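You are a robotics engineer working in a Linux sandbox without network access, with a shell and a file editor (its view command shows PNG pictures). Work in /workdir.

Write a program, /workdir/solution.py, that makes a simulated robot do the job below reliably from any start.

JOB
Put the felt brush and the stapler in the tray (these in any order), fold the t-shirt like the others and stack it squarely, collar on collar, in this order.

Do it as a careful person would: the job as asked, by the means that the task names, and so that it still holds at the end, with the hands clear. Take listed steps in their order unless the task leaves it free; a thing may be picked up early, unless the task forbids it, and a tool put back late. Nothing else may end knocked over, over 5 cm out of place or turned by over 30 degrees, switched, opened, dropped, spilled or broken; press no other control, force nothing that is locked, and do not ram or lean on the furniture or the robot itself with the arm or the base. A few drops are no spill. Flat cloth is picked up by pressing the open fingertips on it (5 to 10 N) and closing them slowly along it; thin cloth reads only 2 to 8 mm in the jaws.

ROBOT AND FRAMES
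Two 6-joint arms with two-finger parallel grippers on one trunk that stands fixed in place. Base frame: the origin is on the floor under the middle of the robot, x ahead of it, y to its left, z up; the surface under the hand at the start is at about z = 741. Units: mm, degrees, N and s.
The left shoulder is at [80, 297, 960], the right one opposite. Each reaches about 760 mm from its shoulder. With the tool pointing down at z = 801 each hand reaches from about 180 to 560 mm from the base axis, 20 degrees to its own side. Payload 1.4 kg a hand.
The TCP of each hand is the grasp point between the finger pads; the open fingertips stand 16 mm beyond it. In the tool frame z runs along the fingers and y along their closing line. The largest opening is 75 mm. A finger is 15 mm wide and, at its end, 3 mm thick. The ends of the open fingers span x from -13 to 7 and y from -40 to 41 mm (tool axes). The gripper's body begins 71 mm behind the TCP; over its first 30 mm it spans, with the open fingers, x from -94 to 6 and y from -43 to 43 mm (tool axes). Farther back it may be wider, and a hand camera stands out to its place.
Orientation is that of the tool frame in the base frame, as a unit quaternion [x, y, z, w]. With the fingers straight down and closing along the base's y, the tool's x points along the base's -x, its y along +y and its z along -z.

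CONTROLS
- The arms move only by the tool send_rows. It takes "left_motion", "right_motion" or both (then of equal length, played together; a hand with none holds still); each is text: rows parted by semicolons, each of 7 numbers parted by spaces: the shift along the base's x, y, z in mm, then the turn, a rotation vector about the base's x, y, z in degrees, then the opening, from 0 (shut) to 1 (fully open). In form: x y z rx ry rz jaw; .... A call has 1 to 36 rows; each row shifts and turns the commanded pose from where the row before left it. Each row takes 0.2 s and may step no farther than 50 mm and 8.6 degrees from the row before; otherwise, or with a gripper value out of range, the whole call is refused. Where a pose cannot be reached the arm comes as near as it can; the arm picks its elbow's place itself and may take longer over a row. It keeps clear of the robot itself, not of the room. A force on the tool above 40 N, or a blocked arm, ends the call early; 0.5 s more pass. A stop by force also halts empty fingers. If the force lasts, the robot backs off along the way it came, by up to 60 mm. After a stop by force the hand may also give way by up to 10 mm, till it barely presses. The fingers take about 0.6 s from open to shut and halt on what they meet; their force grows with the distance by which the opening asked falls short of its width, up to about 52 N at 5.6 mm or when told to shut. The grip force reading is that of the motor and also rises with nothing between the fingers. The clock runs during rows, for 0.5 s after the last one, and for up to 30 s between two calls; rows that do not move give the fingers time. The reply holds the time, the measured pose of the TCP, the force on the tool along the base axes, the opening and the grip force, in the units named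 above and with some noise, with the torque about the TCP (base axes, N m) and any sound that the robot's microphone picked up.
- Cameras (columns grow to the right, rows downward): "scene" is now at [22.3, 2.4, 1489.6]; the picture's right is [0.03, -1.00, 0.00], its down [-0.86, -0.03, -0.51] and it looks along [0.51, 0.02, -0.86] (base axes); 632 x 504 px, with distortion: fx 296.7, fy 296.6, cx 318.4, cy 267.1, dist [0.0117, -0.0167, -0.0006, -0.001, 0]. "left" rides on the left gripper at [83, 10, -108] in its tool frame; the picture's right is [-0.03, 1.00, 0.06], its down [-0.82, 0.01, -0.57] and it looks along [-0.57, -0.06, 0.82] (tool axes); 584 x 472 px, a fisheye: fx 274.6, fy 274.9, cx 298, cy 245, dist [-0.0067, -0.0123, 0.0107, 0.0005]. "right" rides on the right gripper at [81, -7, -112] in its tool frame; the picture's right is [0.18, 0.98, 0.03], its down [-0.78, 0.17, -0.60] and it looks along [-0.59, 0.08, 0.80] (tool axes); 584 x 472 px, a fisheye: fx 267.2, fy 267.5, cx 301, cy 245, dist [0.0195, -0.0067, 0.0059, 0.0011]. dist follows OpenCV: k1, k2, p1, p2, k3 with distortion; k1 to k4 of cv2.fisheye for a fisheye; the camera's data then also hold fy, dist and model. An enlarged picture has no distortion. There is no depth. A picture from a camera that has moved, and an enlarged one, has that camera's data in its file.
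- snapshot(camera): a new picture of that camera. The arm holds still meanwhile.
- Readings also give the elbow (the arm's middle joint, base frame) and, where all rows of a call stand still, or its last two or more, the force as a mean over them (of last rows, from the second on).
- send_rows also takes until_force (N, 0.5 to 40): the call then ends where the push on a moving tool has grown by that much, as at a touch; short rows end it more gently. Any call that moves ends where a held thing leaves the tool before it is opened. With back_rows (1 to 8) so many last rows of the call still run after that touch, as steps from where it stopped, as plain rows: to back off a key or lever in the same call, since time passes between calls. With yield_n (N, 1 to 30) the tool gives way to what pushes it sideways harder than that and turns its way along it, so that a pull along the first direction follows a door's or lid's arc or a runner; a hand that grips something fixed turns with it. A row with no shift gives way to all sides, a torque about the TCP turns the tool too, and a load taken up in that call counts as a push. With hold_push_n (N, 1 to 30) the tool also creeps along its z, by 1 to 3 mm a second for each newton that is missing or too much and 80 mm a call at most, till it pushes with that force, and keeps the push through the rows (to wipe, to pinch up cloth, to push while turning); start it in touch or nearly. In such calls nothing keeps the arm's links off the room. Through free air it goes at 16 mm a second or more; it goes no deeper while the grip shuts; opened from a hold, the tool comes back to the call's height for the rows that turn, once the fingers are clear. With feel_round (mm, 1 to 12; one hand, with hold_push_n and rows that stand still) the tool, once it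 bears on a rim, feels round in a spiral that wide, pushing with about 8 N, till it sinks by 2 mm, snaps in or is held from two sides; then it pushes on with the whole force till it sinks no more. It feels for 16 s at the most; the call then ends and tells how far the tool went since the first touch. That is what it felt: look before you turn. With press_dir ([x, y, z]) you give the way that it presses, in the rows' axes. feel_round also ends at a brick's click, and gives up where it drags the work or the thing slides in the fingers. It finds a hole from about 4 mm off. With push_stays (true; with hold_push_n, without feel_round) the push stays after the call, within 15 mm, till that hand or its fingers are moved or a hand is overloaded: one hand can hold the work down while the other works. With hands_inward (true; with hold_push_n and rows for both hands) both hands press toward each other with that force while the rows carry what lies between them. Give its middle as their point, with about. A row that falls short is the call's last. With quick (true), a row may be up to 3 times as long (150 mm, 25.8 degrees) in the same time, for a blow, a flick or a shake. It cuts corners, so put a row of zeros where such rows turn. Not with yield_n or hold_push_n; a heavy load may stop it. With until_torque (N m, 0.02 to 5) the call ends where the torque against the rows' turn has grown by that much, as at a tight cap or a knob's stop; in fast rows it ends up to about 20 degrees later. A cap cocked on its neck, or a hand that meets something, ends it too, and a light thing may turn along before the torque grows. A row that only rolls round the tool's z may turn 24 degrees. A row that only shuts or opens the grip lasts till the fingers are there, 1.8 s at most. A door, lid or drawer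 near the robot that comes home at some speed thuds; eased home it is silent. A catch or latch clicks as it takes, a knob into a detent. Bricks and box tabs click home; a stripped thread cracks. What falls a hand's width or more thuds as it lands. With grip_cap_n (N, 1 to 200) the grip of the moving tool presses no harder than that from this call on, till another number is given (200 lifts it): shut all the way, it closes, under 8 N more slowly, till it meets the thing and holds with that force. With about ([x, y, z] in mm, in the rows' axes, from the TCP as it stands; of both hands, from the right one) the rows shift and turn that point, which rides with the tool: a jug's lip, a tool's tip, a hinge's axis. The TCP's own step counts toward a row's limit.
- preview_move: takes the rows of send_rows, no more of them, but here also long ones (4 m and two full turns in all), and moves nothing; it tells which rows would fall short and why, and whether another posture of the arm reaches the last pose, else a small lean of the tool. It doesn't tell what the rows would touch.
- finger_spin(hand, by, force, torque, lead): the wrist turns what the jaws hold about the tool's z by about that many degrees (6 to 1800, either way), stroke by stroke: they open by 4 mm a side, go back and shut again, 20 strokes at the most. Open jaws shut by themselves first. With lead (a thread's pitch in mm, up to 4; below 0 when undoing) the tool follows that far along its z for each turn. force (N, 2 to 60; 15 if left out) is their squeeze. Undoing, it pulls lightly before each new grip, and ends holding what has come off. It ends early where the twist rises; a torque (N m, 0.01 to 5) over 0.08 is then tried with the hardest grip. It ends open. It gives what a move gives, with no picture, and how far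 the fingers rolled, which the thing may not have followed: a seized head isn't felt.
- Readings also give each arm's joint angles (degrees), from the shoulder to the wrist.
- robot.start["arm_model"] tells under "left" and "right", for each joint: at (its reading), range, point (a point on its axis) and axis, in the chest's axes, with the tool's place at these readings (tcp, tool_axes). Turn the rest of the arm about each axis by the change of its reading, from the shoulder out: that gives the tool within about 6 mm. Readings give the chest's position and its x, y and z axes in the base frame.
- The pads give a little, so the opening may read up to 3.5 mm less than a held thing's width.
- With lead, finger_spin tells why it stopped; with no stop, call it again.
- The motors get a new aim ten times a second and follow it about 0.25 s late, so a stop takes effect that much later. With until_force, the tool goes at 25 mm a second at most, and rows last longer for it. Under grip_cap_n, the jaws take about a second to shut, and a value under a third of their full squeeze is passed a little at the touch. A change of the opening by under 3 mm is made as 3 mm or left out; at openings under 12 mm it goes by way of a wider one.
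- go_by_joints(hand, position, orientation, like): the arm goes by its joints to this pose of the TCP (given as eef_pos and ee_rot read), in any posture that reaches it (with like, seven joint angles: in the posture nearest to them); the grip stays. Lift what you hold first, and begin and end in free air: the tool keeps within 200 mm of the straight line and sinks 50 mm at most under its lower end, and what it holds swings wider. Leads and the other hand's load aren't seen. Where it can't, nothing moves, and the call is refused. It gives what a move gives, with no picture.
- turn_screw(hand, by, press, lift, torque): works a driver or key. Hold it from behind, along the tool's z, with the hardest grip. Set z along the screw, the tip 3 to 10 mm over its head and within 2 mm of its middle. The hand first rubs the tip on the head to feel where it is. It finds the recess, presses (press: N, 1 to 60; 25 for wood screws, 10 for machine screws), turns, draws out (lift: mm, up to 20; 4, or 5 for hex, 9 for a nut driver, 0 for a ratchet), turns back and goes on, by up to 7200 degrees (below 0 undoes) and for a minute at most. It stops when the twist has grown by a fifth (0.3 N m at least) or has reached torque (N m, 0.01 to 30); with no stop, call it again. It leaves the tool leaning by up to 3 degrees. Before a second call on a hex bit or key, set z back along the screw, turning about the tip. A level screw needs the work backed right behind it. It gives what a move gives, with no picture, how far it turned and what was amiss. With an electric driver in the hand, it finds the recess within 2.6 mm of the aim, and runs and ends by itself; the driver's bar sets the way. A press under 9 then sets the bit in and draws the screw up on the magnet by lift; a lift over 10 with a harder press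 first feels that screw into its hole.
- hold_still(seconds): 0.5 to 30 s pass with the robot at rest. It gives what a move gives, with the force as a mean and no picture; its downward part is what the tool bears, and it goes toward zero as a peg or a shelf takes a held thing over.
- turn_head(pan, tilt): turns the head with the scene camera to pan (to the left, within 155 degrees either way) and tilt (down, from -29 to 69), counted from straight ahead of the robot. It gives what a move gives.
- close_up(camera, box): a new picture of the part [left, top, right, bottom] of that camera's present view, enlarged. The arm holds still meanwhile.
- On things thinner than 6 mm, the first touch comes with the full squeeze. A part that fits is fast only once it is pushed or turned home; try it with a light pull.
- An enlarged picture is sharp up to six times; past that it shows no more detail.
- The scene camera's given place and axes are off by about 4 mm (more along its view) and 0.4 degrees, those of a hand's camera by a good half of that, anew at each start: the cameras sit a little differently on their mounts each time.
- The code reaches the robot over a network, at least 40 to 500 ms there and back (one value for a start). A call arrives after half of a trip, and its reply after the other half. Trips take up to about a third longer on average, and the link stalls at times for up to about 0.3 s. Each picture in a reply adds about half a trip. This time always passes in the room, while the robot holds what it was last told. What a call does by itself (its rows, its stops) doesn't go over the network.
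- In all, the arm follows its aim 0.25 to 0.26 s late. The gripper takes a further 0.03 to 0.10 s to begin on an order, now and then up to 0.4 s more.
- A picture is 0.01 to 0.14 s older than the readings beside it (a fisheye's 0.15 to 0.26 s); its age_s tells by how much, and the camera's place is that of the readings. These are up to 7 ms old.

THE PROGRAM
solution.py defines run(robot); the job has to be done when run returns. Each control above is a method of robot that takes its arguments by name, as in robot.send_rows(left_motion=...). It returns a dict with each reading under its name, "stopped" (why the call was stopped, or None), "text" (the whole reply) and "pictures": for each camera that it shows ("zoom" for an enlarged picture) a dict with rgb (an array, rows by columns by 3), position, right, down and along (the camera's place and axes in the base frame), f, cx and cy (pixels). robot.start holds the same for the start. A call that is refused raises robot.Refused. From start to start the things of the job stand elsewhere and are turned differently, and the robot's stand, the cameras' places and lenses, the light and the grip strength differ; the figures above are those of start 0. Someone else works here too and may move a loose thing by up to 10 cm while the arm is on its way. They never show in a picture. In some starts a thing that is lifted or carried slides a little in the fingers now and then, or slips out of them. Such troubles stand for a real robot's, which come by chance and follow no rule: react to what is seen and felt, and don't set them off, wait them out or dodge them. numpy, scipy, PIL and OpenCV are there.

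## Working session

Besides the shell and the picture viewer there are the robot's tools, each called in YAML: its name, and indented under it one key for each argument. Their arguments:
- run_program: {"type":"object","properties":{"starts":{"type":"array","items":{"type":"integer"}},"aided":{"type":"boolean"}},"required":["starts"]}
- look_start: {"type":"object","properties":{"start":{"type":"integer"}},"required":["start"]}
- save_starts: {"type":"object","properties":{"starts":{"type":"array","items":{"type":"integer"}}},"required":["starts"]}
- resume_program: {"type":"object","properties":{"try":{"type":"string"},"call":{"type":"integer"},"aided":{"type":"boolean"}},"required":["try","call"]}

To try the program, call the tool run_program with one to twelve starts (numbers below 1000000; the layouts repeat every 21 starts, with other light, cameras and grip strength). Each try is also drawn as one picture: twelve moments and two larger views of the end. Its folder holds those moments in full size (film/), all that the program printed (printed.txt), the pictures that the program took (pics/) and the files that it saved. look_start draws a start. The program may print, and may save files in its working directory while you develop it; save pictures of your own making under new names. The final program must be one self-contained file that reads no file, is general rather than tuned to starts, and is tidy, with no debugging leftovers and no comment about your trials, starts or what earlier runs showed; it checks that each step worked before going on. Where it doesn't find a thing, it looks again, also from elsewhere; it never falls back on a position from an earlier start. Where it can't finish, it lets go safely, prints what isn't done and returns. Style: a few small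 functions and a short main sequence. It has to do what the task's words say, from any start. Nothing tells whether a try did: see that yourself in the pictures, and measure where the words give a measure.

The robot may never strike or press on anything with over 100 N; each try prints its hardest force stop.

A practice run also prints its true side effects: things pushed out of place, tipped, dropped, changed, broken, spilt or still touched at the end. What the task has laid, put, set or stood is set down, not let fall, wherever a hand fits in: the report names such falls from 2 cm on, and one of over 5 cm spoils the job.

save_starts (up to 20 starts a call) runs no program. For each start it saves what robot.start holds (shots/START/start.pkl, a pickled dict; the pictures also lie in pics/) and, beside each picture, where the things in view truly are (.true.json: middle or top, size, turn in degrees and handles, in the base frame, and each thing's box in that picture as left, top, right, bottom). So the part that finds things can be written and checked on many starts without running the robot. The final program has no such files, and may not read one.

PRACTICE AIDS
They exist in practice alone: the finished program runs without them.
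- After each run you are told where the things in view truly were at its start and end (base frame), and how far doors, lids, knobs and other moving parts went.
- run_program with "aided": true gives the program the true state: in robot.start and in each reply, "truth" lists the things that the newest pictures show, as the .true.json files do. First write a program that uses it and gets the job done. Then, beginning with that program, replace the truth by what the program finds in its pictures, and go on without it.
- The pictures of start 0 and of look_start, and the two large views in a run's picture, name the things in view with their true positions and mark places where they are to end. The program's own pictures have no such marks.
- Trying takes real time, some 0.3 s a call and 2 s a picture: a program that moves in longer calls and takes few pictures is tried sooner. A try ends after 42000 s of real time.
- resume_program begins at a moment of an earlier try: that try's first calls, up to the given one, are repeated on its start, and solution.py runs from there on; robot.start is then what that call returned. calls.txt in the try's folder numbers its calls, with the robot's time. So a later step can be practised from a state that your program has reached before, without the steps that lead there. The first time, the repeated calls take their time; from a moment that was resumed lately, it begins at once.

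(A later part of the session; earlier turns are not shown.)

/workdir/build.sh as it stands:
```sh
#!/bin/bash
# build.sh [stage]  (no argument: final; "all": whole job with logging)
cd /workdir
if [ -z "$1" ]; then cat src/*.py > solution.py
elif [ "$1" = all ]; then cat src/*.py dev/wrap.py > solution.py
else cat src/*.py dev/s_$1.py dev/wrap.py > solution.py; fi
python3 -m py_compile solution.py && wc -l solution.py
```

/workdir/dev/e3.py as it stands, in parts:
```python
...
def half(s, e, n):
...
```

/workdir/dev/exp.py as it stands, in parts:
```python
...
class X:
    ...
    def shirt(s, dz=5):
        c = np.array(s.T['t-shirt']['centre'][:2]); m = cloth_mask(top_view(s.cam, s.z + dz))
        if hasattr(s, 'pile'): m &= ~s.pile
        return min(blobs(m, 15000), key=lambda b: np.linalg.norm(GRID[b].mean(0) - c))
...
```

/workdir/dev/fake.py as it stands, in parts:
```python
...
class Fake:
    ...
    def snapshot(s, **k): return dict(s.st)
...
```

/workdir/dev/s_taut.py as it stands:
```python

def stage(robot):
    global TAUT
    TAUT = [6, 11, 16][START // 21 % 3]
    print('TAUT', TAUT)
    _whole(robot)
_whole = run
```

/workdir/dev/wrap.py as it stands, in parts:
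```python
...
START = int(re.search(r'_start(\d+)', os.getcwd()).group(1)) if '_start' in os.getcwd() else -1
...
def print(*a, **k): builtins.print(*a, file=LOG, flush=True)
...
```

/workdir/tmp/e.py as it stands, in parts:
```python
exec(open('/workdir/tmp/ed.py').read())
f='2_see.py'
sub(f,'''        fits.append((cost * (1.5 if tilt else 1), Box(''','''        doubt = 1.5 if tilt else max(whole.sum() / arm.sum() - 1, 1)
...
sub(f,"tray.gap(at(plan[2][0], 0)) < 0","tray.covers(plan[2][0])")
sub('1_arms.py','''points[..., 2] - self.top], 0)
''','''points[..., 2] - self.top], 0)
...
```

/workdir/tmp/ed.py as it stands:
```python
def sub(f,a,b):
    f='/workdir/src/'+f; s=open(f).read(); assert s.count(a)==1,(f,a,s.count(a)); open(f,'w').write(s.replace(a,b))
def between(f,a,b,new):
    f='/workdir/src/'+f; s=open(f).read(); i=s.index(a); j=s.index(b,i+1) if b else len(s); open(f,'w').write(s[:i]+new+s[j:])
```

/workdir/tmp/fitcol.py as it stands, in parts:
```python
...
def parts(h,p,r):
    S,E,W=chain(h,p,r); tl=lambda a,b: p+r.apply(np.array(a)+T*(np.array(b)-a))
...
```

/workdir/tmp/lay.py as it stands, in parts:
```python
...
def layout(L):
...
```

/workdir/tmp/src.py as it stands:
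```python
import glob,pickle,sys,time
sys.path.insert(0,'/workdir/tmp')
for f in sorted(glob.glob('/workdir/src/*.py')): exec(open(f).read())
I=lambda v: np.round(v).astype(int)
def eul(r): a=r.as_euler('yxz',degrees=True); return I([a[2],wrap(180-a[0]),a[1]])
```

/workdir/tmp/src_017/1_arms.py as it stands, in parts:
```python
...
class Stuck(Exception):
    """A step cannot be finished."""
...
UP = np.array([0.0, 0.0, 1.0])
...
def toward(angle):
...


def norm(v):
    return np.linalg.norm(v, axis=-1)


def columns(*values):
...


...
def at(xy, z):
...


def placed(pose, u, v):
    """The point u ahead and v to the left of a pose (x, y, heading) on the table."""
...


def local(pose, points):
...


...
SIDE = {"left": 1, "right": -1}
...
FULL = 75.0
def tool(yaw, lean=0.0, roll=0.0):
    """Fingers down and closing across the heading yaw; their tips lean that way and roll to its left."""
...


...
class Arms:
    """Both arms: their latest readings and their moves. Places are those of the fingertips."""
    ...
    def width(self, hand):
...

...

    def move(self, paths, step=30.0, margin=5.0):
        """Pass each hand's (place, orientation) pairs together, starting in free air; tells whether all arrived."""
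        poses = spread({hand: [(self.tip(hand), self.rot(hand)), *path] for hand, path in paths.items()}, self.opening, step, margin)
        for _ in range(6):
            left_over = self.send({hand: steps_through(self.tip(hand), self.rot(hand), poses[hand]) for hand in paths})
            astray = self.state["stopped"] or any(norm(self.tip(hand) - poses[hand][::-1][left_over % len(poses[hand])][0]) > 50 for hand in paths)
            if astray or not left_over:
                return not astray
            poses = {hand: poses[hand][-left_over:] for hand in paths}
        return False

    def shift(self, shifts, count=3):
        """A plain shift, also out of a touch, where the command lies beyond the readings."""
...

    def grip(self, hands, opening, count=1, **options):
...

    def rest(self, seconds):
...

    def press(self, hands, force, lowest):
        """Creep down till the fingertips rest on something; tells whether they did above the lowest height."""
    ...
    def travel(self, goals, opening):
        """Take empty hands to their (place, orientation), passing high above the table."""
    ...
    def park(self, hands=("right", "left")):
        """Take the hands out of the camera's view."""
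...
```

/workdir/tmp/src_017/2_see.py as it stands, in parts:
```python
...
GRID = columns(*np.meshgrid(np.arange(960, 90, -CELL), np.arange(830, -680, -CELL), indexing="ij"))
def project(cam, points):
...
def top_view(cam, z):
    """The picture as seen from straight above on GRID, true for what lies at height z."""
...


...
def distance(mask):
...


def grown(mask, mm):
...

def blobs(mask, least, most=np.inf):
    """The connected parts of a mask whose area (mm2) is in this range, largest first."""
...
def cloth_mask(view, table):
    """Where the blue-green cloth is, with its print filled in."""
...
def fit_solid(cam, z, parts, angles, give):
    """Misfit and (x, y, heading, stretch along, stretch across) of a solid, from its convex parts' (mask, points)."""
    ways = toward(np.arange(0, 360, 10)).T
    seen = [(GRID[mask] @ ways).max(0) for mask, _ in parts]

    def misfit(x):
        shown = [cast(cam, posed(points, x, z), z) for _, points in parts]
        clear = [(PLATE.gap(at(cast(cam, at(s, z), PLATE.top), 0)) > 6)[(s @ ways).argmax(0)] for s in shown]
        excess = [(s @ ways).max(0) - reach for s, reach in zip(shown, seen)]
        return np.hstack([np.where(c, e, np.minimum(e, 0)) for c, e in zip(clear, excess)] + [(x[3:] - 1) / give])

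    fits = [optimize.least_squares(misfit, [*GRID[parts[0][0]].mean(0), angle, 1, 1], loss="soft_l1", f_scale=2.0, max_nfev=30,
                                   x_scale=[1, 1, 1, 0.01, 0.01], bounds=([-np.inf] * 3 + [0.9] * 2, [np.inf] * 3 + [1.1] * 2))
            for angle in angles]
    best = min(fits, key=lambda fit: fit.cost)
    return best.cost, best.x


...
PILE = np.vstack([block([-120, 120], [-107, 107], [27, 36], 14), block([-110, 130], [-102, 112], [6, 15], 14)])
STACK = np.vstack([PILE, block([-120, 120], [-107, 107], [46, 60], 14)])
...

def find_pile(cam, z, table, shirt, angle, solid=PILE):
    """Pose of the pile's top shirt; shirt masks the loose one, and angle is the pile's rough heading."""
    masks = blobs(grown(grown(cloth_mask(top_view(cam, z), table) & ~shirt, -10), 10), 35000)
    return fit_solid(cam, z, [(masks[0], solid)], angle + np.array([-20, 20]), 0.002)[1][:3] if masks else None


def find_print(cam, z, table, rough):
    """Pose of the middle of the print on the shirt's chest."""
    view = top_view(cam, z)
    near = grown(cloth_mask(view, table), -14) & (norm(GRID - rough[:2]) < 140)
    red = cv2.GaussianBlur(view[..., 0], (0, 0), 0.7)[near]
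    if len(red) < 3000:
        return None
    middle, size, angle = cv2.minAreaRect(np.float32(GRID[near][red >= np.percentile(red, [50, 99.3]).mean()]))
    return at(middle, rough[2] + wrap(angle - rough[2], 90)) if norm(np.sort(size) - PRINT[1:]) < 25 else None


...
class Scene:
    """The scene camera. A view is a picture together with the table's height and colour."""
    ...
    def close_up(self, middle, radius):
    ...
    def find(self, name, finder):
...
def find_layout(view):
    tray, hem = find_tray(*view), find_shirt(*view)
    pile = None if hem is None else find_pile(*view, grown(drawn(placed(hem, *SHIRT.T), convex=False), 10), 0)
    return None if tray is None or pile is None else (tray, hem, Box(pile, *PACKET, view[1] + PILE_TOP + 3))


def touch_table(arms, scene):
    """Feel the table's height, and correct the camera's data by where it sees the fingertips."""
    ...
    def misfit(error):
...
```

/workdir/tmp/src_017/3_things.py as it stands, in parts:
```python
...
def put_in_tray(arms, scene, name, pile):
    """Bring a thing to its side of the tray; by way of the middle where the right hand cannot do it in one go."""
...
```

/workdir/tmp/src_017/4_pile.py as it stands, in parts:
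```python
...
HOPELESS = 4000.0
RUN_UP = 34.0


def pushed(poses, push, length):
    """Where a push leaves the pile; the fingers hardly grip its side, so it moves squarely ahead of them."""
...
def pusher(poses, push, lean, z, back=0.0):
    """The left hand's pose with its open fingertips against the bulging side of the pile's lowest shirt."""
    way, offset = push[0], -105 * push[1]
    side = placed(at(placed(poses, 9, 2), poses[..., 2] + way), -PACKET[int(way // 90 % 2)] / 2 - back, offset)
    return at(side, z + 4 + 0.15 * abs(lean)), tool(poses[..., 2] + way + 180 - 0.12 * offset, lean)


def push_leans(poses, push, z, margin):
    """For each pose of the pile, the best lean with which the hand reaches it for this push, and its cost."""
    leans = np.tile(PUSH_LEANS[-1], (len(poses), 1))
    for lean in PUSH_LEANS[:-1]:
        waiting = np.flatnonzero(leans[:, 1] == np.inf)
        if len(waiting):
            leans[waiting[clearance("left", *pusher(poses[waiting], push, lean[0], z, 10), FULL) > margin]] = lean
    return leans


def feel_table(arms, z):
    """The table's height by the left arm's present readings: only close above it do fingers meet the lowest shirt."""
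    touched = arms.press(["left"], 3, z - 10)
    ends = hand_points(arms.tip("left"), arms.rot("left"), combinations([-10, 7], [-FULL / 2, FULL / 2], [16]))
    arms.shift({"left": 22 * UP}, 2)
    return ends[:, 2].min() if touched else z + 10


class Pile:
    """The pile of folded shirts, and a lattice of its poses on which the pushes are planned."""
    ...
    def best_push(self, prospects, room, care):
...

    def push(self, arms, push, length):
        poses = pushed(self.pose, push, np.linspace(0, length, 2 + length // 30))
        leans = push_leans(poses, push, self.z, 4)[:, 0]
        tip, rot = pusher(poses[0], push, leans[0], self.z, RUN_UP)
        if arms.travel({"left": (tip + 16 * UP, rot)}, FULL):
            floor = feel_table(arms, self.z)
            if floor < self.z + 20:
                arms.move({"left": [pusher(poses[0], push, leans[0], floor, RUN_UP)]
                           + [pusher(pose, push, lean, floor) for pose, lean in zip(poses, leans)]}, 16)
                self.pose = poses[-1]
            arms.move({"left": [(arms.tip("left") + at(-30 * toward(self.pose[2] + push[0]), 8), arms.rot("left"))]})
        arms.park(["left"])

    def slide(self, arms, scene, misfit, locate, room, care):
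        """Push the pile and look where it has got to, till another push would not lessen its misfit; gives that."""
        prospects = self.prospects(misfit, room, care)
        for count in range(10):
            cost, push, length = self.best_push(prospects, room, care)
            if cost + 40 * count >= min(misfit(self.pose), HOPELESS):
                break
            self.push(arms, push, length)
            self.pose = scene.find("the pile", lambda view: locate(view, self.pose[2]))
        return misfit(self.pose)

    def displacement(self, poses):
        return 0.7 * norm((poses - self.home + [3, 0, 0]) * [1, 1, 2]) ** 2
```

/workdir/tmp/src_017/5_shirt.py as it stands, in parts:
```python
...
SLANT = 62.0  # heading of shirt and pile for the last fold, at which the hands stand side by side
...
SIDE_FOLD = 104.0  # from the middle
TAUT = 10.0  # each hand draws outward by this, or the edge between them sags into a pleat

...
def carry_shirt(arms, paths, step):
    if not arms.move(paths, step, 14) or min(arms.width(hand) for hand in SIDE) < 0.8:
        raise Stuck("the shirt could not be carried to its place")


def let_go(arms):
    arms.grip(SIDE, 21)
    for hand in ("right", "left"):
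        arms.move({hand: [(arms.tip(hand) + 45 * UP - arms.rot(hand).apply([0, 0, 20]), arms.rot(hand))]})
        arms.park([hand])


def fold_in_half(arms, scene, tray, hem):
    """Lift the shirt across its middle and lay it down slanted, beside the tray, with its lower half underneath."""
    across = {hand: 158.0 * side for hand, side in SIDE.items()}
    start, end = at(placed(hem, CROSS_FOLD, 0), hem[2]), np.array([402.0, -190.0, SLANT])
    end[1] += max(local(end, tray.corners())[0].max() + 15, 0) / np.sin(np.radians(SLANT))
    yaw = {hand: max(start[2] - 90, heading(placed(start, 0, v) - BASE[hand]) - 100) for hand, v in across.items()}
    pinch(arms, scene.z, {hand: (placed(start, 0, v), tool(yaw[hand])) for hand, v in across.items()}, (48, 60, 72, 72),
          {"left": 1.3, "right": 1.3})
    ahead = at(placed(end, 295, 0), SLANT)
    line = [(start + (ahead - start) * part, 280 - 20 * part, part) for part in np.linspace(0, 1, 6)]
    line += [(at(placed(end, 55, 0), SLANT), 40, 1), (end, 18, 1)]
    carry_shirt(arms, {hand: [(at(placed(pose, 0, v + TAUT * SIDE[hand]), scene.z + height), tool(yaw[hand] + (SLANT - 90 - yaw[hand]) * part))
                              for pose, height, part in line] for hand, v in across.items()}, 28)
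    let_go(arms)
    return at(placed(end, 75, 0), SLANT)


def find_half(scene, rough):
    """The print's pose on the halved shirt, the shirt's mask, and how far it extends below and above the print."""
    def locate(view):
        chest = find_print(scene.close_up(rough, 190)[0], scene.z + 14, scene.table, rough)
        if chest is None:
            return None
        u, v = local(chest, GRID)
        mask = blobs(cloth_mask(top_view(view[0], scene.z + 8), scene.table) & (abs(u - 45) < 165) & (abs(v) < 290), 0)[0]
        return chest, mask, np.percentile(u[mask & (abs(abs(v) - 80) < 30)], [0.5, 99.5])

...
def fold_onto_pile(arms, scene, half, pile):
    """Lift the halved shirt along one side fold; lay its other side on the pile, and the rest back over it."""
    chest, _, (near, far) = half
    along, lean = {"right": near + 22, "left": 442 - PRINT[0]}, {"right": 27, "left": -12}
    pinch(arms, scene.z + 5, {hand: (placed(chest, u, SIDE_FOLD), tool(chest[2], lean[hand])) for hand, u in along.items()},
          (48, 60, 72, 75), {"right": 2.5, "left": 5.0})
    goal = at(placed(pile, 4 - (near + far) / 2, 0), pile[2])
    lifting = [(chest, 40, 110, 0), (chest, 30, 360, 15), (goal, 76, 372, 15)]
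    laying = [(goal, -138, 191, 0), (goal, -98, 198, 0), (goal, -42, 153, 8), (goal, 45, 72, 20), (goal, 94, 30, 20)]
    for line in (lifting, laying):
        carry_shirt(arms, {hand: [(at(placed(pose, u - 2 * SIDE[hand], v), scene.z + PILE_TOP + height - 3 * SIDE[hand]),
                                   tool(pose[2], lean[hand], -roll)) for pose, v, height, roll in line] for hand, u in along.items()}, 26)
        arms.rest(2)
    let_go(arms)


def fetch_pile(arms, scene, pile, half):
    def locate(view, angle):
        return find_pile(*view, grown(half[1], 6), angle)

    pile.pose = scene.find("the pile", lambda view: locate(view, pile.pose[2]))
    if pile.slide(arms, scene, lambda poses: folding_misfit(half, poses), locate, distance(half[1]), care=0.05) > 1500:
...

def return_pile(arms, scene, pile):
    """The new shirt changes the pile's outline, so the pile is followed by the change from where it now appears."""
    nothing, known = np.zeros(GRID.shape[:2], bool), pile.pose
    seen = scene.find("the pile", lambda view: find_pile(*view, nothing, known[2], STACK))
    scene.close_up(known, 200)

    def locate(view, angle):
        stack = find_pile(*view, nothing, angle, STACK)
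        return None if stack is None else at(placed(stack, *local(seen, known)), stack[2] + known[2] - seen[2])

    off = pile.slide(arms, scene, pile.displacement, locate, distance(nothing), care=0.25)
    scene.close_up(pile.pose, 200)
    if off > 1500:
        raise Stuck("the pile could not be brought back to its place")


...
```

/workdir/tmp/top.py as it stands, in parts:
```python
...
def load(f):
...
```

```bash
cd /workdir && python3 - <<'E'
exec(open('/workdir/tmp/ed.py').read())
sub('1_arms.py','def move(self, paths, step=30.0, margin=5.0):','def move(self, paths, step=30.0, margin=5.0, **options):')
sub('1_arms.py','poses[hand]) for hand in paths})\n','poses[hand]) for hand in paths}, **options)\n')
sub('2_see.py','''x_scale=[1, 1, 1, 0.01, 0.01], bounds=([-np.inf] * 3 + [0.9] * 2, [np.inf] * 3 + [1.1] * 2))
            for angle in angles]''','''x_scale=[1, 1, 1, 0.01, 0.01], bounds=(first - leeway, first + leeway))
            for first in columns(*GRID[parts[0][0]].mean(0), angles, 1, 1)]''')
sub('2_see.py','''    fits = [optimize.least_squares(misfit, [*GRID[parts[0][0]].mean(0), angle, 1, 1], loss''','''    leeway = np.array([200, 200, 25, 0.1, 0.1])
    fits = [optimize.least_squares(misfit, first, loss''')
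between('2_see.py','def find_pile','def find_print','''def find_pile(cam, z, table, shirt, rough, solid=PILE):
    """Pose of the pile's top shirt, near the rough one; shirt masks the loose shirt."""
    for mask in blobs(grown(grown(cloth_mask(top_view(cam, z), table) & ~shirt, -10), 10), 35000):
        if norm(GRID[mask].mean(0) - rough[:2]) < 270:
            return fit_solid(cam, z, [(mask, solid)], rough[2] + np.array([-15, 15]), 0.002)[1][:3]
    return None


''')
sub('2_see.py','convex=False), 10), 0)','convex=False), 10), [420, 470, 0])')
sub('4_pile.py','return at(side, z + 4 + 0.15 * abs(lean))','return at(side, z + 0.15 * abs(lean))')
sub('4_pile.py','''    arms.shift({"left": 22 * UP}, 2)
''','')
between('4_pile.py','    def push(self','    def displacement','''    def push(self, arms, push, length):
        """Tells whether the fingers got down beside the pile."""
        poses = pushed(self.pose, push, np.linspace(0, length, 2 + length // 30))
        leans = push_leans(poses, push, self.z, 4)[:, 0]
        tip, rot = pusher(poses[0], push, leans[0], self.z, RUN_UP)
        floor = feel_table(arms, self.z) if arms.travel({"left": (tip + 20 * UP, rot)}, FULL) else np.inf
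        if floor < self.z + 13:
            arms.move({"left": [pusher(poses[0], push, leans[0], floor + RISE, RUN_UP)]
                       + [pusher(pose, push, lean, floor + RISE) for pose, lean in zip(poses, leans)]}, STEP, **OPT)
            self.pose = poses[-1]
        arms.shift({"left": at(-30 * toward(self.pose[2] + push[0]), 25)})
        arms.park(["left"])
        return floor < self.z + 13

    def slide(self, arms, scene, misfit, locate, room, care):
        """Push the pile and look where it has got to, till another push would not lessen its misfit; gives that."""
        prospects, misses = self.prospects(misfit, room, care), 0
        for count in range(10):
            cost, push, length = self.best_push(prospects, room, care)
            if cost + 40 * count >= min(misfit(self.pose), HOPELESS) or misses > 1:
                break
            misses += not self.push(arms, push, length)
            self.pose = scene.find("the pile", locate)
        return misfit(self.pose)

''')
sub('4_pile.py','RUN_UP = 34.0\n','RUN_UP = 34.0\nRISE, STEP, OPT = 2, 12, dict(hold_push_n=2, press_dir=[0, 0, -1])\n')
sub('4_pile.py','lean[0], z, 10)','lean[0], z + 4, 10)')
sub('5_shirt.py','''        raise Stuck("the shirt could not be carried to its place")
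''','''        raise Stuck("the shirt could not be carried to its place")
    arms.rest(2)
''')
between('5_shirt.py','    line = [(start + (ahead','    let_go(arms)\n    return at(placed(end, 75','''    lifting = [(start + (ahead - start) * part, 325, part) for part in np.linspace(0, 1, 6)]
    laying = [(at(placed(end, u, 0), SLANT), height, 1) for u, height in ((288, 278), (55, 40), (0, 18))]
    for line in (lifting, laying):
        carry_shirt(arms, {hand: [(at(placed(pose, 0, v + TAUT * SIDE[hand]), scene.z + height), tool(yaw[hand] + (SLANT - 90 - yaw[hand]) * part))
                                  for pose, height, part in line] for hand, v in across.items()}, 28)
''')
sub('5_shirt.py',''', 26)
        arms.rest(2)
''',''', 26)
''')
sub('5_shirt.py','(48, 60, 72, 75)','(60, 70, 75, 75)')
sub('5_shirt.py','4 - (near + far) / 2, 0)','4 - (near + far) / 2, -6)')
sub('5_shirt.py','TAUT = 10.0','TAUT = 13.0')
sub('5_shirt.py','''    def locate(view, angle):
        return find_pile(*view, grown(half[1], 6), angle)

    pile.pose = scene.find("the pile", lambda view: locate(view, pile.pose[2]))''','''    def locate(view):
        return find_pile(*view, grown(half[1], 6), pile.pose)

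    pile.pose = scene.find("the pile", locate)''')
sub('5_shirt.py','nothing, known[2], STACK','nothing, known, STACK')
sub('5_shirt.py','''    def locate(view, angle):
        stack = find_pile(*view, nothing, angle, STACK)''','''    def locate(view):
        stack = find_pile(*view, nothing, pile.pose, STACK)''')
open('/workdir/dev/s_ab.py','w').write('''

def stage(robot):
    global RISE, STEP, OPT
    if START // 21 % 3 == 0: RISE, STEP, OPT = 9, 16, {}
    print('RISE', RISE)
    _whole(robot)
_whole = run
''')
E
sed -i 's/if name == .hold_still. and .truth. in s.start and s.high:/if False:/' dev/wrap.py
cat > dev/s_touch.py <<'E'


def stage(robot):
    arms = Arms(robot)
    arms.rest(1)
E
./build.sh touch; python3 - <<'E'
import sys; sys.path.insert(0,'/workdir/tmp')
from lay import *
for L in range(21):
    D=layout(L); p=D['pile']; print(L,p['centre'][:2],p['yaw']+90,end=' | ')
E
tail -3 runs/017_start227/calls.txt
```

```text
963 solution.py
0 [331.0, 526.0] 5.0 | 1 [382.0, 477.0] 22.0 | 2 [333.0, 468.0] 8.0 | 3 [426.0, 479.0] -7.0 | 4 [416.0, 357.0] 8.0 | 5 [369.0, 466.0] 11.0 | 6 [405.0, 501.0] -3.0 | 7 [327.0, 517.0] 12.0 | 8 [354.0, 572.0] -5.0 | 9 [398.0, 513.0] 20.0 | 10 [414.0, 384.0] 3.0 | 11 [406.0, 369.0] -20.0 | 12 [370.0, 547.0] -3.0 | 13 [417.0, 454.0] -7.0 | 184 406.2 s send_rows
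185 406.4 s snapshot
186 406.8 s close_upTraceback (most recent call last):
  File "<stdin>", line 4, in <module>
KeyError: 'pile'
```

resume_program:
  try: "017_start227"
  call: 186
  aided: true

```text
start 227: the program ran to its end; ended at 409 s after 1 calls; force stops 0; side effects: shop tee is still touched; picture: runs/018_start227/film.png
truly, at the start (base frame, mm): felt brush middle [496.0, -263.0, 751.0], turned -75.0 degrees; tray top [321.0, -313.0, 740.0], turned 102.0 degrees; stapler middle [639.0, 417.0, 750.0], turned 172.0 degrees; t-shirt middle [427.0, 102.0, 738.0], its own corners (two of the hem, then the upper outer ends) [[294.0, 167.0, 750.0], [178.0, -96.0, 737.0], [571.0, -161.0, 738.0], [531.0, 386.0, 737.0]], the middle of its top edge [648.0, 120.0, 736.0], 100% lying open; folded t-shirt middle [257.0, 479.0, 766.0], turned -92.0 degrees; folded t-shirt middle [267.0, 477.0, 745.0], turned -94.0 degrees; tray middle [321.0, -313.0, 749.0], turned -78.0 degrees; stapler arm middle [638.0, 417.0, 775.0], turned to -0.0 degrees (shut 0.0, open 9.0)
truly, at the end (base frame, mm): felt brush middle [333.0, -335.0, 756.0], turned 9.0 degrees; tray top [321.0, -313.0, 740.0], turned 102.0 degrees; stapler middle [320.0, -289.0, 755.0], turned -164.0 degrees; t-shirt middle [261.0, 471.0, 788.0], its own corners (two of the hem, then the upper outer ends) [[336.0, 493.0, 778.0], [355.0, 424.0, 778.0], [304.0, 497.0, 777.0], [301.0, 457.0, 783.0]], the middle of its top edge [391.0, 464.0, 775.0], 30% lying open; folded t-shirt middle [268.0, 467.0, 766.0], turned -91.0 degrees; folded t-shirt middle [274.0, 453.0, 745.0], turned -94.0 degrees; stapler arm middle [318.0, -290.0, 780.0], turned to -0.0 degrees (shut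 0.0, open 9.0); tray middle [321.0, -313.0, 749.0], turned -78.0 degrees
truly, parts that move: stapler arm turns from 0 (shut) to 9 (open) degrees: -0 at the start, -0 to -0 on the way, -0 at the end
```

```bash
cd /workdir && cat > dev/s_touch.py <<'E'


def stage(robot):
    arms = Arms(robot)
    arms.opening = dict(left=45, right=45)
    arms.travel({'right': (np.array([330.0, 60, 790]), tool(120, 50))}, 45)
    robot.snapshot(camera='right')
    arms.park(['right'])
    arms.move({'left': [(np.array([200.0, 680, 1100]), tool(70, 30))]})
    arms.rest(1)
E
./build.sh touch
```

```text
968 solution.py
```

resume_program:
  try: "017_start227"
  call: 186

```text
start 227: the program ran to its end; ended at 426 s after 5 calls; force stops 0; side effects: shop tee is still touched; picture: runs/019_start227/film.png
truly, at the start (base frame, mm): felt brush middle [496.0, -263.0, 751.0], turned -75.0 degrees; tray top [321.0, -313.0, 740.0], turned 102.0 degrees; stapler middle [639.0, 417.0, 750.0], turned 172.0 degrees; t-shirt middle [427.0, 102.0, 738.0], its own corners (two of the hem, then the upper outer ends) [[294.0, 167.0, 750.0], [178.0, -96.0, 737.0], [571.0, -161.0, 738.0], [531.0, 386.0, 737.0]], the middle of its top edge [648.0, 120.0, 736.0], 100% lying open; folded t-shirt middle [257.0, 479.0, 766.0], turned -92.0 degrees; folded t-shirt middle [267.0, 477.0, 745.0], turned -94.0 degrees; tray middle [321.0, -313.0, 749.0], turned -78.0 degrees; stapler arm middle [638.0, 417.0, 775.0], turned to -0.0 degrees (shut 0.0, open 9.0)
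truly, at the end (base frame, mm): felt brush middle [333.0, -335.0, 756.0], turned 9.0 degrees; tray top [321.0, -313.0, 740.0], turned 102.0 degrees; stapler middle [320.0, -289.0, 755.0], turned -164.0 degrees; t-shirt middle [261.0, 471.0, 788.0], its own corners (two of the hem, then the upper outer ends) [[336.0, 493.0, 778.0], [355.0, 424.0, 778.0], [304.0, 497.0, 777.0], [301.0, 457.0, 783.0]], the middle of its top edge [391.0, 464.0, 775.0], 30% lying open; stapler arm middle [318.0, -290.0, 780.0], turned to -0.0 degrees (shut 0.0, open 9.0); tray middle [321.0, -313.0, 749.0], turned -78.0 degrees; folded t-shirt middle [268.0, 467.0, 766.0], turned -91.0 degrees; folded t-shirt middle [274.0, 453.0, 745.0], turned -94.0 degrees
truly, parts that move: stapler arm turns from 0 (shut) to 9 (open) degrees: -0 at the start, -0 to -0 on the way, -0 at the end
```

```bash
cd /workdir && cat runs/019_start227/log.txt | cut -c1-200; ls runs/019_start227/pics | tail -3; python3 - <<'E'
import glob,pickle
exec(open('/workdir/tmp/src.py').read())
from PIL import Image
c=pickle.load(open(glob.glob('/workdir/runs/019_start227/cam*.pkl')[0],'rb'))
im=np.uint8((c['rgb']/255)**0.6*255).copy()
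im=cv2.resize(im,None,fx=1.7,fy=1.7)
for z,col in ((893,(255,0,0)),(850,(0,255,0)),(800,(0,0,255))):
    for y in range(-400,406,27):
        u,v=project(c,np.array([150.,y,z]))*1.7; cv2.circle(im,(int(u),int(v)),2,col,-1)
Image.fromarray(im).save('/workdir/tmp/a.png')
E
```

```text
  #1 t414.3 r109 send_ | r n33 [332 58.6 792] R(120,49,-0) F[ 0 -1  1] w45.3 
  #2 t-1.0 r112 snaps right
  #3 t422.1 r211 send_ | r n34 [168 -559 943] R(-60,1,0) F[-1  2 -1] w45.3 
  #4 t424.2 r240 send_ | l n7 [200 679 1103] R(70,30,0) F[-2 -5 -6] w45.0 
  #5 t425.9 r261 hold_ 
225_zoom.png
227_right.json
227_right.png
```

View /workdir/tmp/a.png

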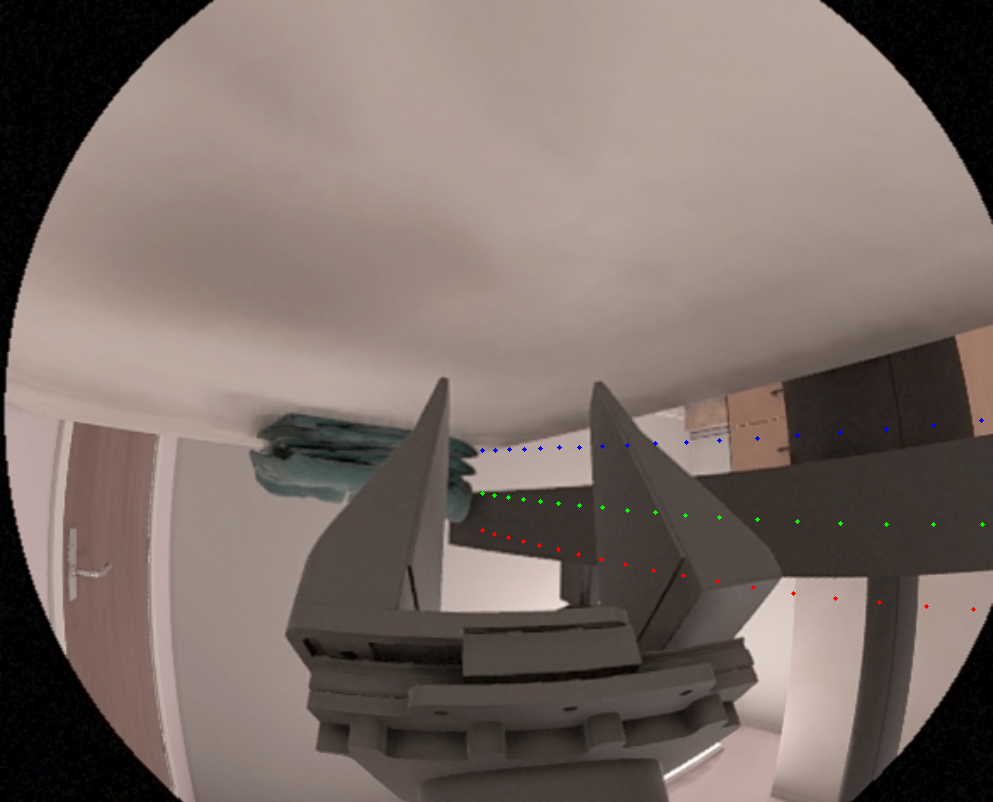

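```bash
cd /workdir && cat > dev/s_touch.py <<'E'


def zoom(robot, hand, p, r):
    c = robot.snapshot(camera=hand)['pictures'][hand]
    u, v = project(c, np.array(p, float))
    robot.close_up(camera=hand, box=[int(max(u - r, 0)), int(max(v - 0.7 * r, 0)), int(min(u + r, 583)), int(min(v + 0.7 * r, 471))])


def stage(robot):
    arms = Arms(robot)
    arms.opening = dict(left=45, right=45)
    arms.travel({'right': (np.array([290.0, 200, 800]), tool(80 - 180, -55))}, 75)
    zoom(robot, 'right', [262, 400, 790], 130)
    arms.park(['right'])
    arms.travel({'left': (np.array([300.0, 300, 790]), tool(75, 20))}, 75)
    zoom(robot, 'left', [262, 400, 790], 200)
    arms.park(['left'])
E
sed -i "s/tool(80 - 180, -55)/tool(85, 15)/; s/\[290.0, 200, 800\]/[300.0, 200, 780]/" dev/s_touch.py
./build.sh touch
```

```text
975 solution.py
```

resume_program:
  try: "017_start227"
  call: 186

```text
start 227: the program ran to its end; ended at 429 s after 8 calls; force stops 0; side effects: shop tee is still touched; picture: runs/020_start227/film.png
truly, at the start (base frame, mm): felt brush middle [496.0, -263.0, 751.0], turned -75.0 degrees; tray top [321.0, -313.0, 740.0], turned 102.0 degrees; stapler middle [639.0, 417.0, 750.0], turned 172.0 degrees; t-shirt middle [427.0, 102.0, 738.0], its own corners (two of the hem, then the upper outer ends) [[294.0, 167.0, 750.0], [178.0, -96.0, 737.0], [571.0, -161.0, 738.0], [531.0, 386.0, 737.0]], the middle of its top edge [648.0, 120.0, 736.0], 100% lying open; folded t-shirt middle [257.0, 479.0, 766.0], turned -92.0 degrees; folded t-shirt middle [267.0, 477.0, 745.0], turned -94.0 degrees; tray middle [321.0, -313.0, 749.0], turned -78.0 degrees; stapler arm middle [638.0, 417.0, 775.0], turned to -0.0 degrees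 (shut 0.0, open 9.0)
truly, at the end (base frame, mm): felt brush middle [333.0, -335.0, 756.0], turned 9.0 degrees; tray top [321.0, -313.0, 740.0], turned 102.0 degrees; stapler middle [320.0, -289.0, 755.0], turned -164.0 degrees; t-shirt middle [261.0, 471.0, 788.0], its own corners (two of the hem, then the upper outer ends) [[336.0, 493.0, 778.0], [355.0, 424.0, 778.0], [304.0, 497.0, 777.0], [301.0, 457.0, 783.0]], the middle of its top edge [391.0, 464.0, 775.0], 30% lying open; folded t-shirt middle [268.0, 467.0, 766.0], turned -91.0 degrees; folded t-shirt middle [274.0, 453.0, 745.0], turned -94.0 degrees; stapler arm middle [318.0, -290.0, 780.0], turned to -0.0 degrees (shut 0.0, open 9.0); tray middle [321.0, -313.0, 749.0], turned -78.0 degrees
truly, parts that move: stapler arm turns from 0 (shut) to 9 (open) degrees: -0 at the start, -0 to -0 on the way, -0 at the end
```

```bash
cd /workdir && python3 - <<'E'
import glob,pickle,numpy as np
from PIL import Image
fs=sorted(glob.glob('/workdir/runs/020_start227/cam*.pkl'))[1::2]
ims=[Image.fromarray(np.uint8((pickle.load(open(f,'rb'))['rgb']/255)**0.55*255)) for f in fs]
ims=[i.resize((750,int(750*i.height/i.width))) for i in ims]
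W=Image.new('RGB',(1500,max(i.height for i in ims)))
for k,i in enumerate(ims): W.paste(i,(750*k,0))
W.save('/workdir/tmp/a.png')
E
```

```text
(no output)
```

View /workdir/tmp/a.png

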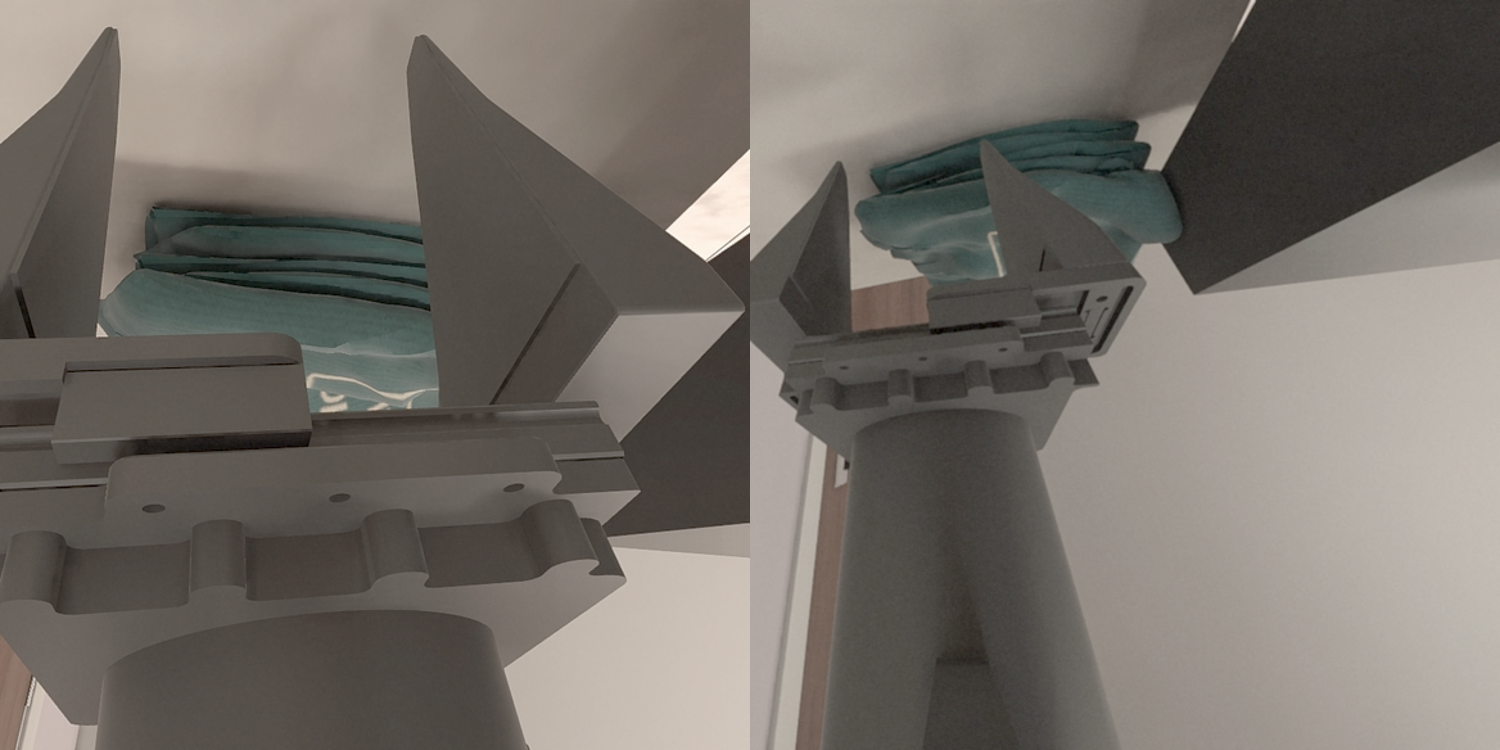

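```bash
cd /workdir && python3 - <<'E'
exec(open('/workdir/tmp/ed.py').read())
between('4_pile.py','    def displacement',None,'''    def displacement(self, poses):
        """How badly these poses suit the end: the pile belongs where it stood, but clear of the robot's plate."""
        return 0.7 * norm((poses - self.home + [3, 0, 0]) * [1, 1, 2]) ** 2 + 3 * np.maximum(294 - poses[..., 0], 0) ** 2
''')
between('5_shirt.py','def return_pile',None,'''def return_pile(arms, scene, pile, shirt):
    """A new shirt changes the pile's outline, so the pile is followed by the change from where it now appears."""
    known = pile.pose
    seen = scene.find("the pile", lambda view: find_pile(*view, shirt, known, STACK))
    scene.close_up(known, 200)

    def locate(view):
        stack = find_pile(*view, shirt, pile.pose, STACK)
        return None if stack is None else at(placed(stack, *local(seen, known)), stack[2] + known[2] - seen[2])

    pile.slide(arms, scene, pile.displacement, locate, distance(shirt), care=0.25)
    scene.close_up(pile.pose, 200)
    if norm(pile.pose[:2] - pile.home[:2]) > 45 or abs(pile.pose[2] - pile.home[2]) > 25:
        raise Stuck("the pile could not be brought back to its place")


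def fold_and_stack(arms, scene):
    tray, hem, stack = scene.find("the tray, the shirt and its pile", find_layout)
    half = find_half(scene, fold_in_half(arms, scene, tray, hem))
    pile, shirt = Pile(stack.pose, scene.z), half[1]
    try:
        fetch_pile(arms, scene, pile, half)
        fold_onto_pile(arms, scene, half, pile.pose)
        shirt = np.zeros_like(shirt)
    finally:
        arms.retire(scene.z)
        return_pile(arms, scene, pile, shirt)


def run(robot):
    arms, scene = Arms(robot), Scene(robot)
    undone = ["putting the brush in the tray", "putting the stapler in the tray", "folding and stacking the t-shirt"]
    try:
        arms.park()
        touch_table(arms, scene)
        pile = scene.find("the tray, the shirt and its pile", find_layout)[2]
        for name in ("the brush", "the stapler"):
            put_in_tray(arms, scene, name, pile)
            undone.pop(0)
        fold_and_stack(arms, scene)
    except (Stuck, robot.Refused) as reason:
        print("Not done: %s (%s)." % ("; ".join(undone), reason))
        arms.retire(scene.z)
''')
s=open('/workdir/src/1_arms.py').read()
s+='''
    def retire(self, z):
        """Set down whatever the hands still hold over the table at height z, let go and take them away."""
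        for hand in SIDE:
            if self.opening[hand] == 0:
                self.move({hand: [(at(self.tip(hand), min(self.tip(hand)[2], z + 100)), self.rot(hand))]}, 15)
                self.press([hand], 3, z)
                self.grip([hand], self.width(hand) + 20, 2)
        self.park()
'''
open('/workdir/src/1_arms.py','w').write(s)
E
tail -c 300 src/1_arms.py; head -c 100 src/2_see.py; ./build.sh ab; cat tmp/t_pile.py | head -40; cat dev/fake.py | head -30
```

```text
"
        for hand in SIDE:
            if self.opening[hand] == 0:
                self.move({hand: [(at(self.tip(hand), min(self.tip(hand)[2], z + 100)), self.rot(hand))]}, 15)
                self.press([hand], 3, z)
                self.grip([hand], self.width(hand) + 20, 2)
        self.park()

# ---------------------------------------------------------------- pictures
CELL = 2.0
GRID = colum986 solution.py
exec(open('tmp/src.py').read()); from lay import layout
import sys,os
V=os.environ.get('V')
rng=np.random.default_rng(1)
class Sc:
    def find(s,n,f): return P.pose
def fake(self,arms,push,length):
    st=push_leans(pushed(self.pose,push,np.linspace(0,length,4)),push,self.z,4)
    e=pushed(self.pose,push,max(length+NOISE*rng.normal(0,8),0)); self.pose=at(placed(at(e,e[2]+push[0]),0,NOISE*rng.normal(0,0.08)*length),e[2]+NOISE*rng.normal(0,2.5))
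    LOG.append('n%d k%.1f L%d l%d..%d>%s'%(push[0],push[1],length,st[0,0],st[-1,0],I(self.pose)))
Pile.push=fake
_p=Pile.prospects; C={}
def pr(self,*a):
    if KEY not in C: C[KEY]=_p(self,*a)
    return C[KEY]
Pile.prospects=pr
for L in map(int,sys.argv[1:]):
    D=layout(L); z=740
    B=lambda t,da,l,w,h: Box(np.array([*t['centre'][:2],t['yaw']+da]),l,w,z+h)
    tray=B(D['tray'],90,D['tray']['size'][1],D['tray']['size'][0],30)
    pile=B(D['pile'],90,244,215,45) if 'pile' in D else Box(np.array([471,448,0.]),244,215,z+45)
    t0=time.time()
    end=np.array([402.,-190,SLANT]); end[1]+=max(local(end,tray.corners())[0].max()+15,0)/np.sin(np.radians(SLANT))
    chest=at(placed(end,72,0),SLANT); sh=drawn(placed(chest,*np.array([(-84,185),(-84,-185),(40,-262),(140,-205),(165,-165),(165,165),(140,205),(40,262)]).T))
    P=Pile(at(pile.pose,wrap(pile.pose[2])),z); ko=distance(sh); R=[]
    for k in range(21):
        NOISE=k>0; LOG=[]; P.pose=P.home
        KEY=(L,0); a=P.slide(None,Sc(),lambda p:folding_misfit((chest,sh,(-84,165)),p),None,ko,0.05); n=len(LOG); LOG.append('|')
        KEY=(L,1); b=P.slide(None,Sc(),P.displacement,None,ko+999,0.25)
        if k==0: print(L,I(P.home),*LOG,round(time.time()-t0))
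        else:
          if V and (a>600 or b>700): print('   F',int(a),int(b),*LOG)
          R.append((a,b,n,len(LOG)-n-1))
    R=np.array(R); print('     worst',I([R[:,0].max(),(R[:,1].max()/.7)**.5]),'fail out %d back %d  pushes %.1f %.1f max %d %d'%((R[:,0]>600).sum(),(R[:,1]>700).sum(),*R[:,2:].mean(0),*R[:,2:].max(0)),flush=True)
"""Kinematic stand-in for the robot: catches crashes and unreachable rows before a real try."""
import sys, pickle, json, importlib.util, numpy as np
from scipy.spatial.transform import Rotation as Rot
class Fake:
    class Refused(Exception): pass
    def __init__(s, n):
        s.start = pickle.load(open(f'/workdir/shots/{n}/start.pkl', 'rb'))
        s.start['truth'] = json.load(open(f'/workdir/shots/{n}/pics/000_scene.true.json'))['things']
        s.st = dict(s.start); s.st['text'] = ''
    def turn_head(s, **k): return dict(s.st)
    def snapshot(s, **k): return dict(s.st)
    def close_up(s, **k): return dict(s.st)
    def send_rows(s, left_motion=None, right_motion=None, **k):
        for h, m in (('left', left_motion), ('right', right_motion)):
            if not m: continue
            R = np.array([[float(v) for v in r.split()] for r in m.split(';')])
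            assert len(R) <= 36 and np.linalg.norm(R[:, :3], axis=1).max() <= 50 and np.linalg.norm(R[:, 3:6], axis=1).max() <= 8.6
            q = Rot.from_quat(s.st[h + '_ee_rot'])
            for r in R: q = Rot.from_rotvec(r[3:6], degrees=True) * q
            s.st[h + '_ee_rot'] = q.as_quat(); s.st[h + '_eef_pos'] = s.st[h + '_eef_pos'] + R[:, :3].sum(0); s.st[h + '_width'] = max(4, R[-1, 6] * 75)
        s.st['t'] += .2 * len(R) + .7
        return dict(s.st)
spec = importlib.util.spec_from_file_location('sol', '/workdir/solution.py'); sol = importlib.util.module_from_spec(spec); spec.loader.exec_module(sol)
for n in sys.argv[1:]:
    print('=====', n); sol.START = int(n); sol.run(Fake(int(n) % 21))
```

```bash
cd /workdir && python3 - <<'E'
exec(open('/workdir/tmp/ed.py').read())
between('1_arms.py','    def retire',None,'''    def retire(self, z):
        """Set down whatever the hands still hold over the table at height z, let go and take them away."""
        hands = [hand for hand in SIDE if self.opening[hand] == 0]
        if hands:
            self.move({hand: [(at(self.tip(hand), min(self.tip(hand)[2], z + 100)), self.rot(hand))] for hand in hands}, 15)
            self.press(hands, 3, z)
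            self.grip(hands, max(map(self.width, hands)) + 20, 2)
        self.park()

''')
E
./build.sh ab; PYTHONPATH=tmp python3 tmp/t_pile.py 17 20 15 16 18 19 2>&1 | cut -c1-330
```

```text
987 solution.py
Traceback (most recent call last):
  File "/workdir/tmp/t_pile.py", line 1, in <module>
    exec(open('tmp/src.py').read()); from lay import layout
    ~~~~^^^^^^^^^^^^^^^^^^^^^^^^^^^
  File "<string>", line 3, in <module>
  File "<string>", line 10, in <module>
ModuleNotFoundError: No module named 'cv2'
```

```bash
cd /workdir && echo "PYTHONPATH=$PYTHONPATH" && python3 tmp/t_pile.py 17 20 15 16 18 19 2>&1 | cut -c1-330
```

```text
17 [257 479  -2] n0 k-0.1 L165 l-16..-16>[419 449 -19] n270 k0.4 L155 l-8..-16>[452 306  46] | n90 k-0.2 L180 l0..-16>[372 463   8] n180 k-0.1 L85 l8..-16>[287 458  -1] 8
     worst [10462    93] fail out 19 back 20  pushes 2.0 2.0 max 2 2
20 [313 334   7] n90 k0.4 L50 l-16..-16>[298 381  28] n270 k0.1 L130 l-16..-16>[372 275  42] | n90 k-0.4 L70 l-16..-16>[341 337  12] n180 k-0.2 L25 l-8..-16>[316 332   7] 9
     worst [48152    24] fail out 20 back 0  pushes 2.0 1.9 max 2 2
15 [352 367  -8] n270 k0.4 L100 l-16..0>[374 272  34] n0 k0.4 L70 l-16..-16>[420 324  63] | n180 k-0.3 L70 l0..-8>[377 269  41] n90 k-0.4 L110 l-16..-16>[344 370  -5] 9
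     worst [49365   148] fail out 4 back 1  pushes 2.0 1.9 max 2 2
16 [347 418 -20] n270 k0.4 L125 l-16..16>[360 298  32] n270 k0.2 L30 l-16..-16>[378 274  39] | n90 k-0.4 L140 l-16..-16>[356 406 -20] 8
     worst [66799    26] fail out 15 back 0  pushes 2.0 1.8 max 2 2
18 [494 483 -15] n270 k0.2 L180 l16..-16>[506 307  23] n90 k0.3 L55 l16..16>[477 353  40] | n270 k-0.4 L45 l-16..-16>[500 315  21] n90 k-0.2 L170 l-8..-16>[490 482 -14] 8
     worst [26059   170] fail out 20 back 4  pushes 2.0 2.0 max 2 2
19 [321 465   0] n270 k0.2 L180 l-16..-16>[378 298  38] n0 k0.4 L55 l-16..-16>[414 339  61] | n90 k-0.3 L175 l-8..-16>[321 480   6] 8
     worst [1624  125] fail out 4 back 2  pushes 2.0 1.6 max 2 2
```

```bash
cd /workdir && sed -i 's/^Pile.push=fake/Pile.push=lambda *a: fake(*a) or True/' tmp/t_pile.py && python3 tmp/t_pile.py 17 20 15 16 18 19 2>&1 | grep worst
```

```text
     worst [147  43] fail out 0 back 20  pushes 3.1 3.0 max 5 5
     worst [274  24] fail out 0 back 0  pushes 3.3 2.2 max 4 4
     worst [212  24] fail out 0 back 0  pushes 2.1 2.3 max 3 3
     worst [266  25] fail out 0 back 0  pushes 2.6 2.6 max 3 4
     worst [115  24] fail out 0 back 0  pushes 3.3 3.5 max 6 5
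     worst [193  24] fail out 0 back 0  pushes 2.4 1.5 max 4 3
```

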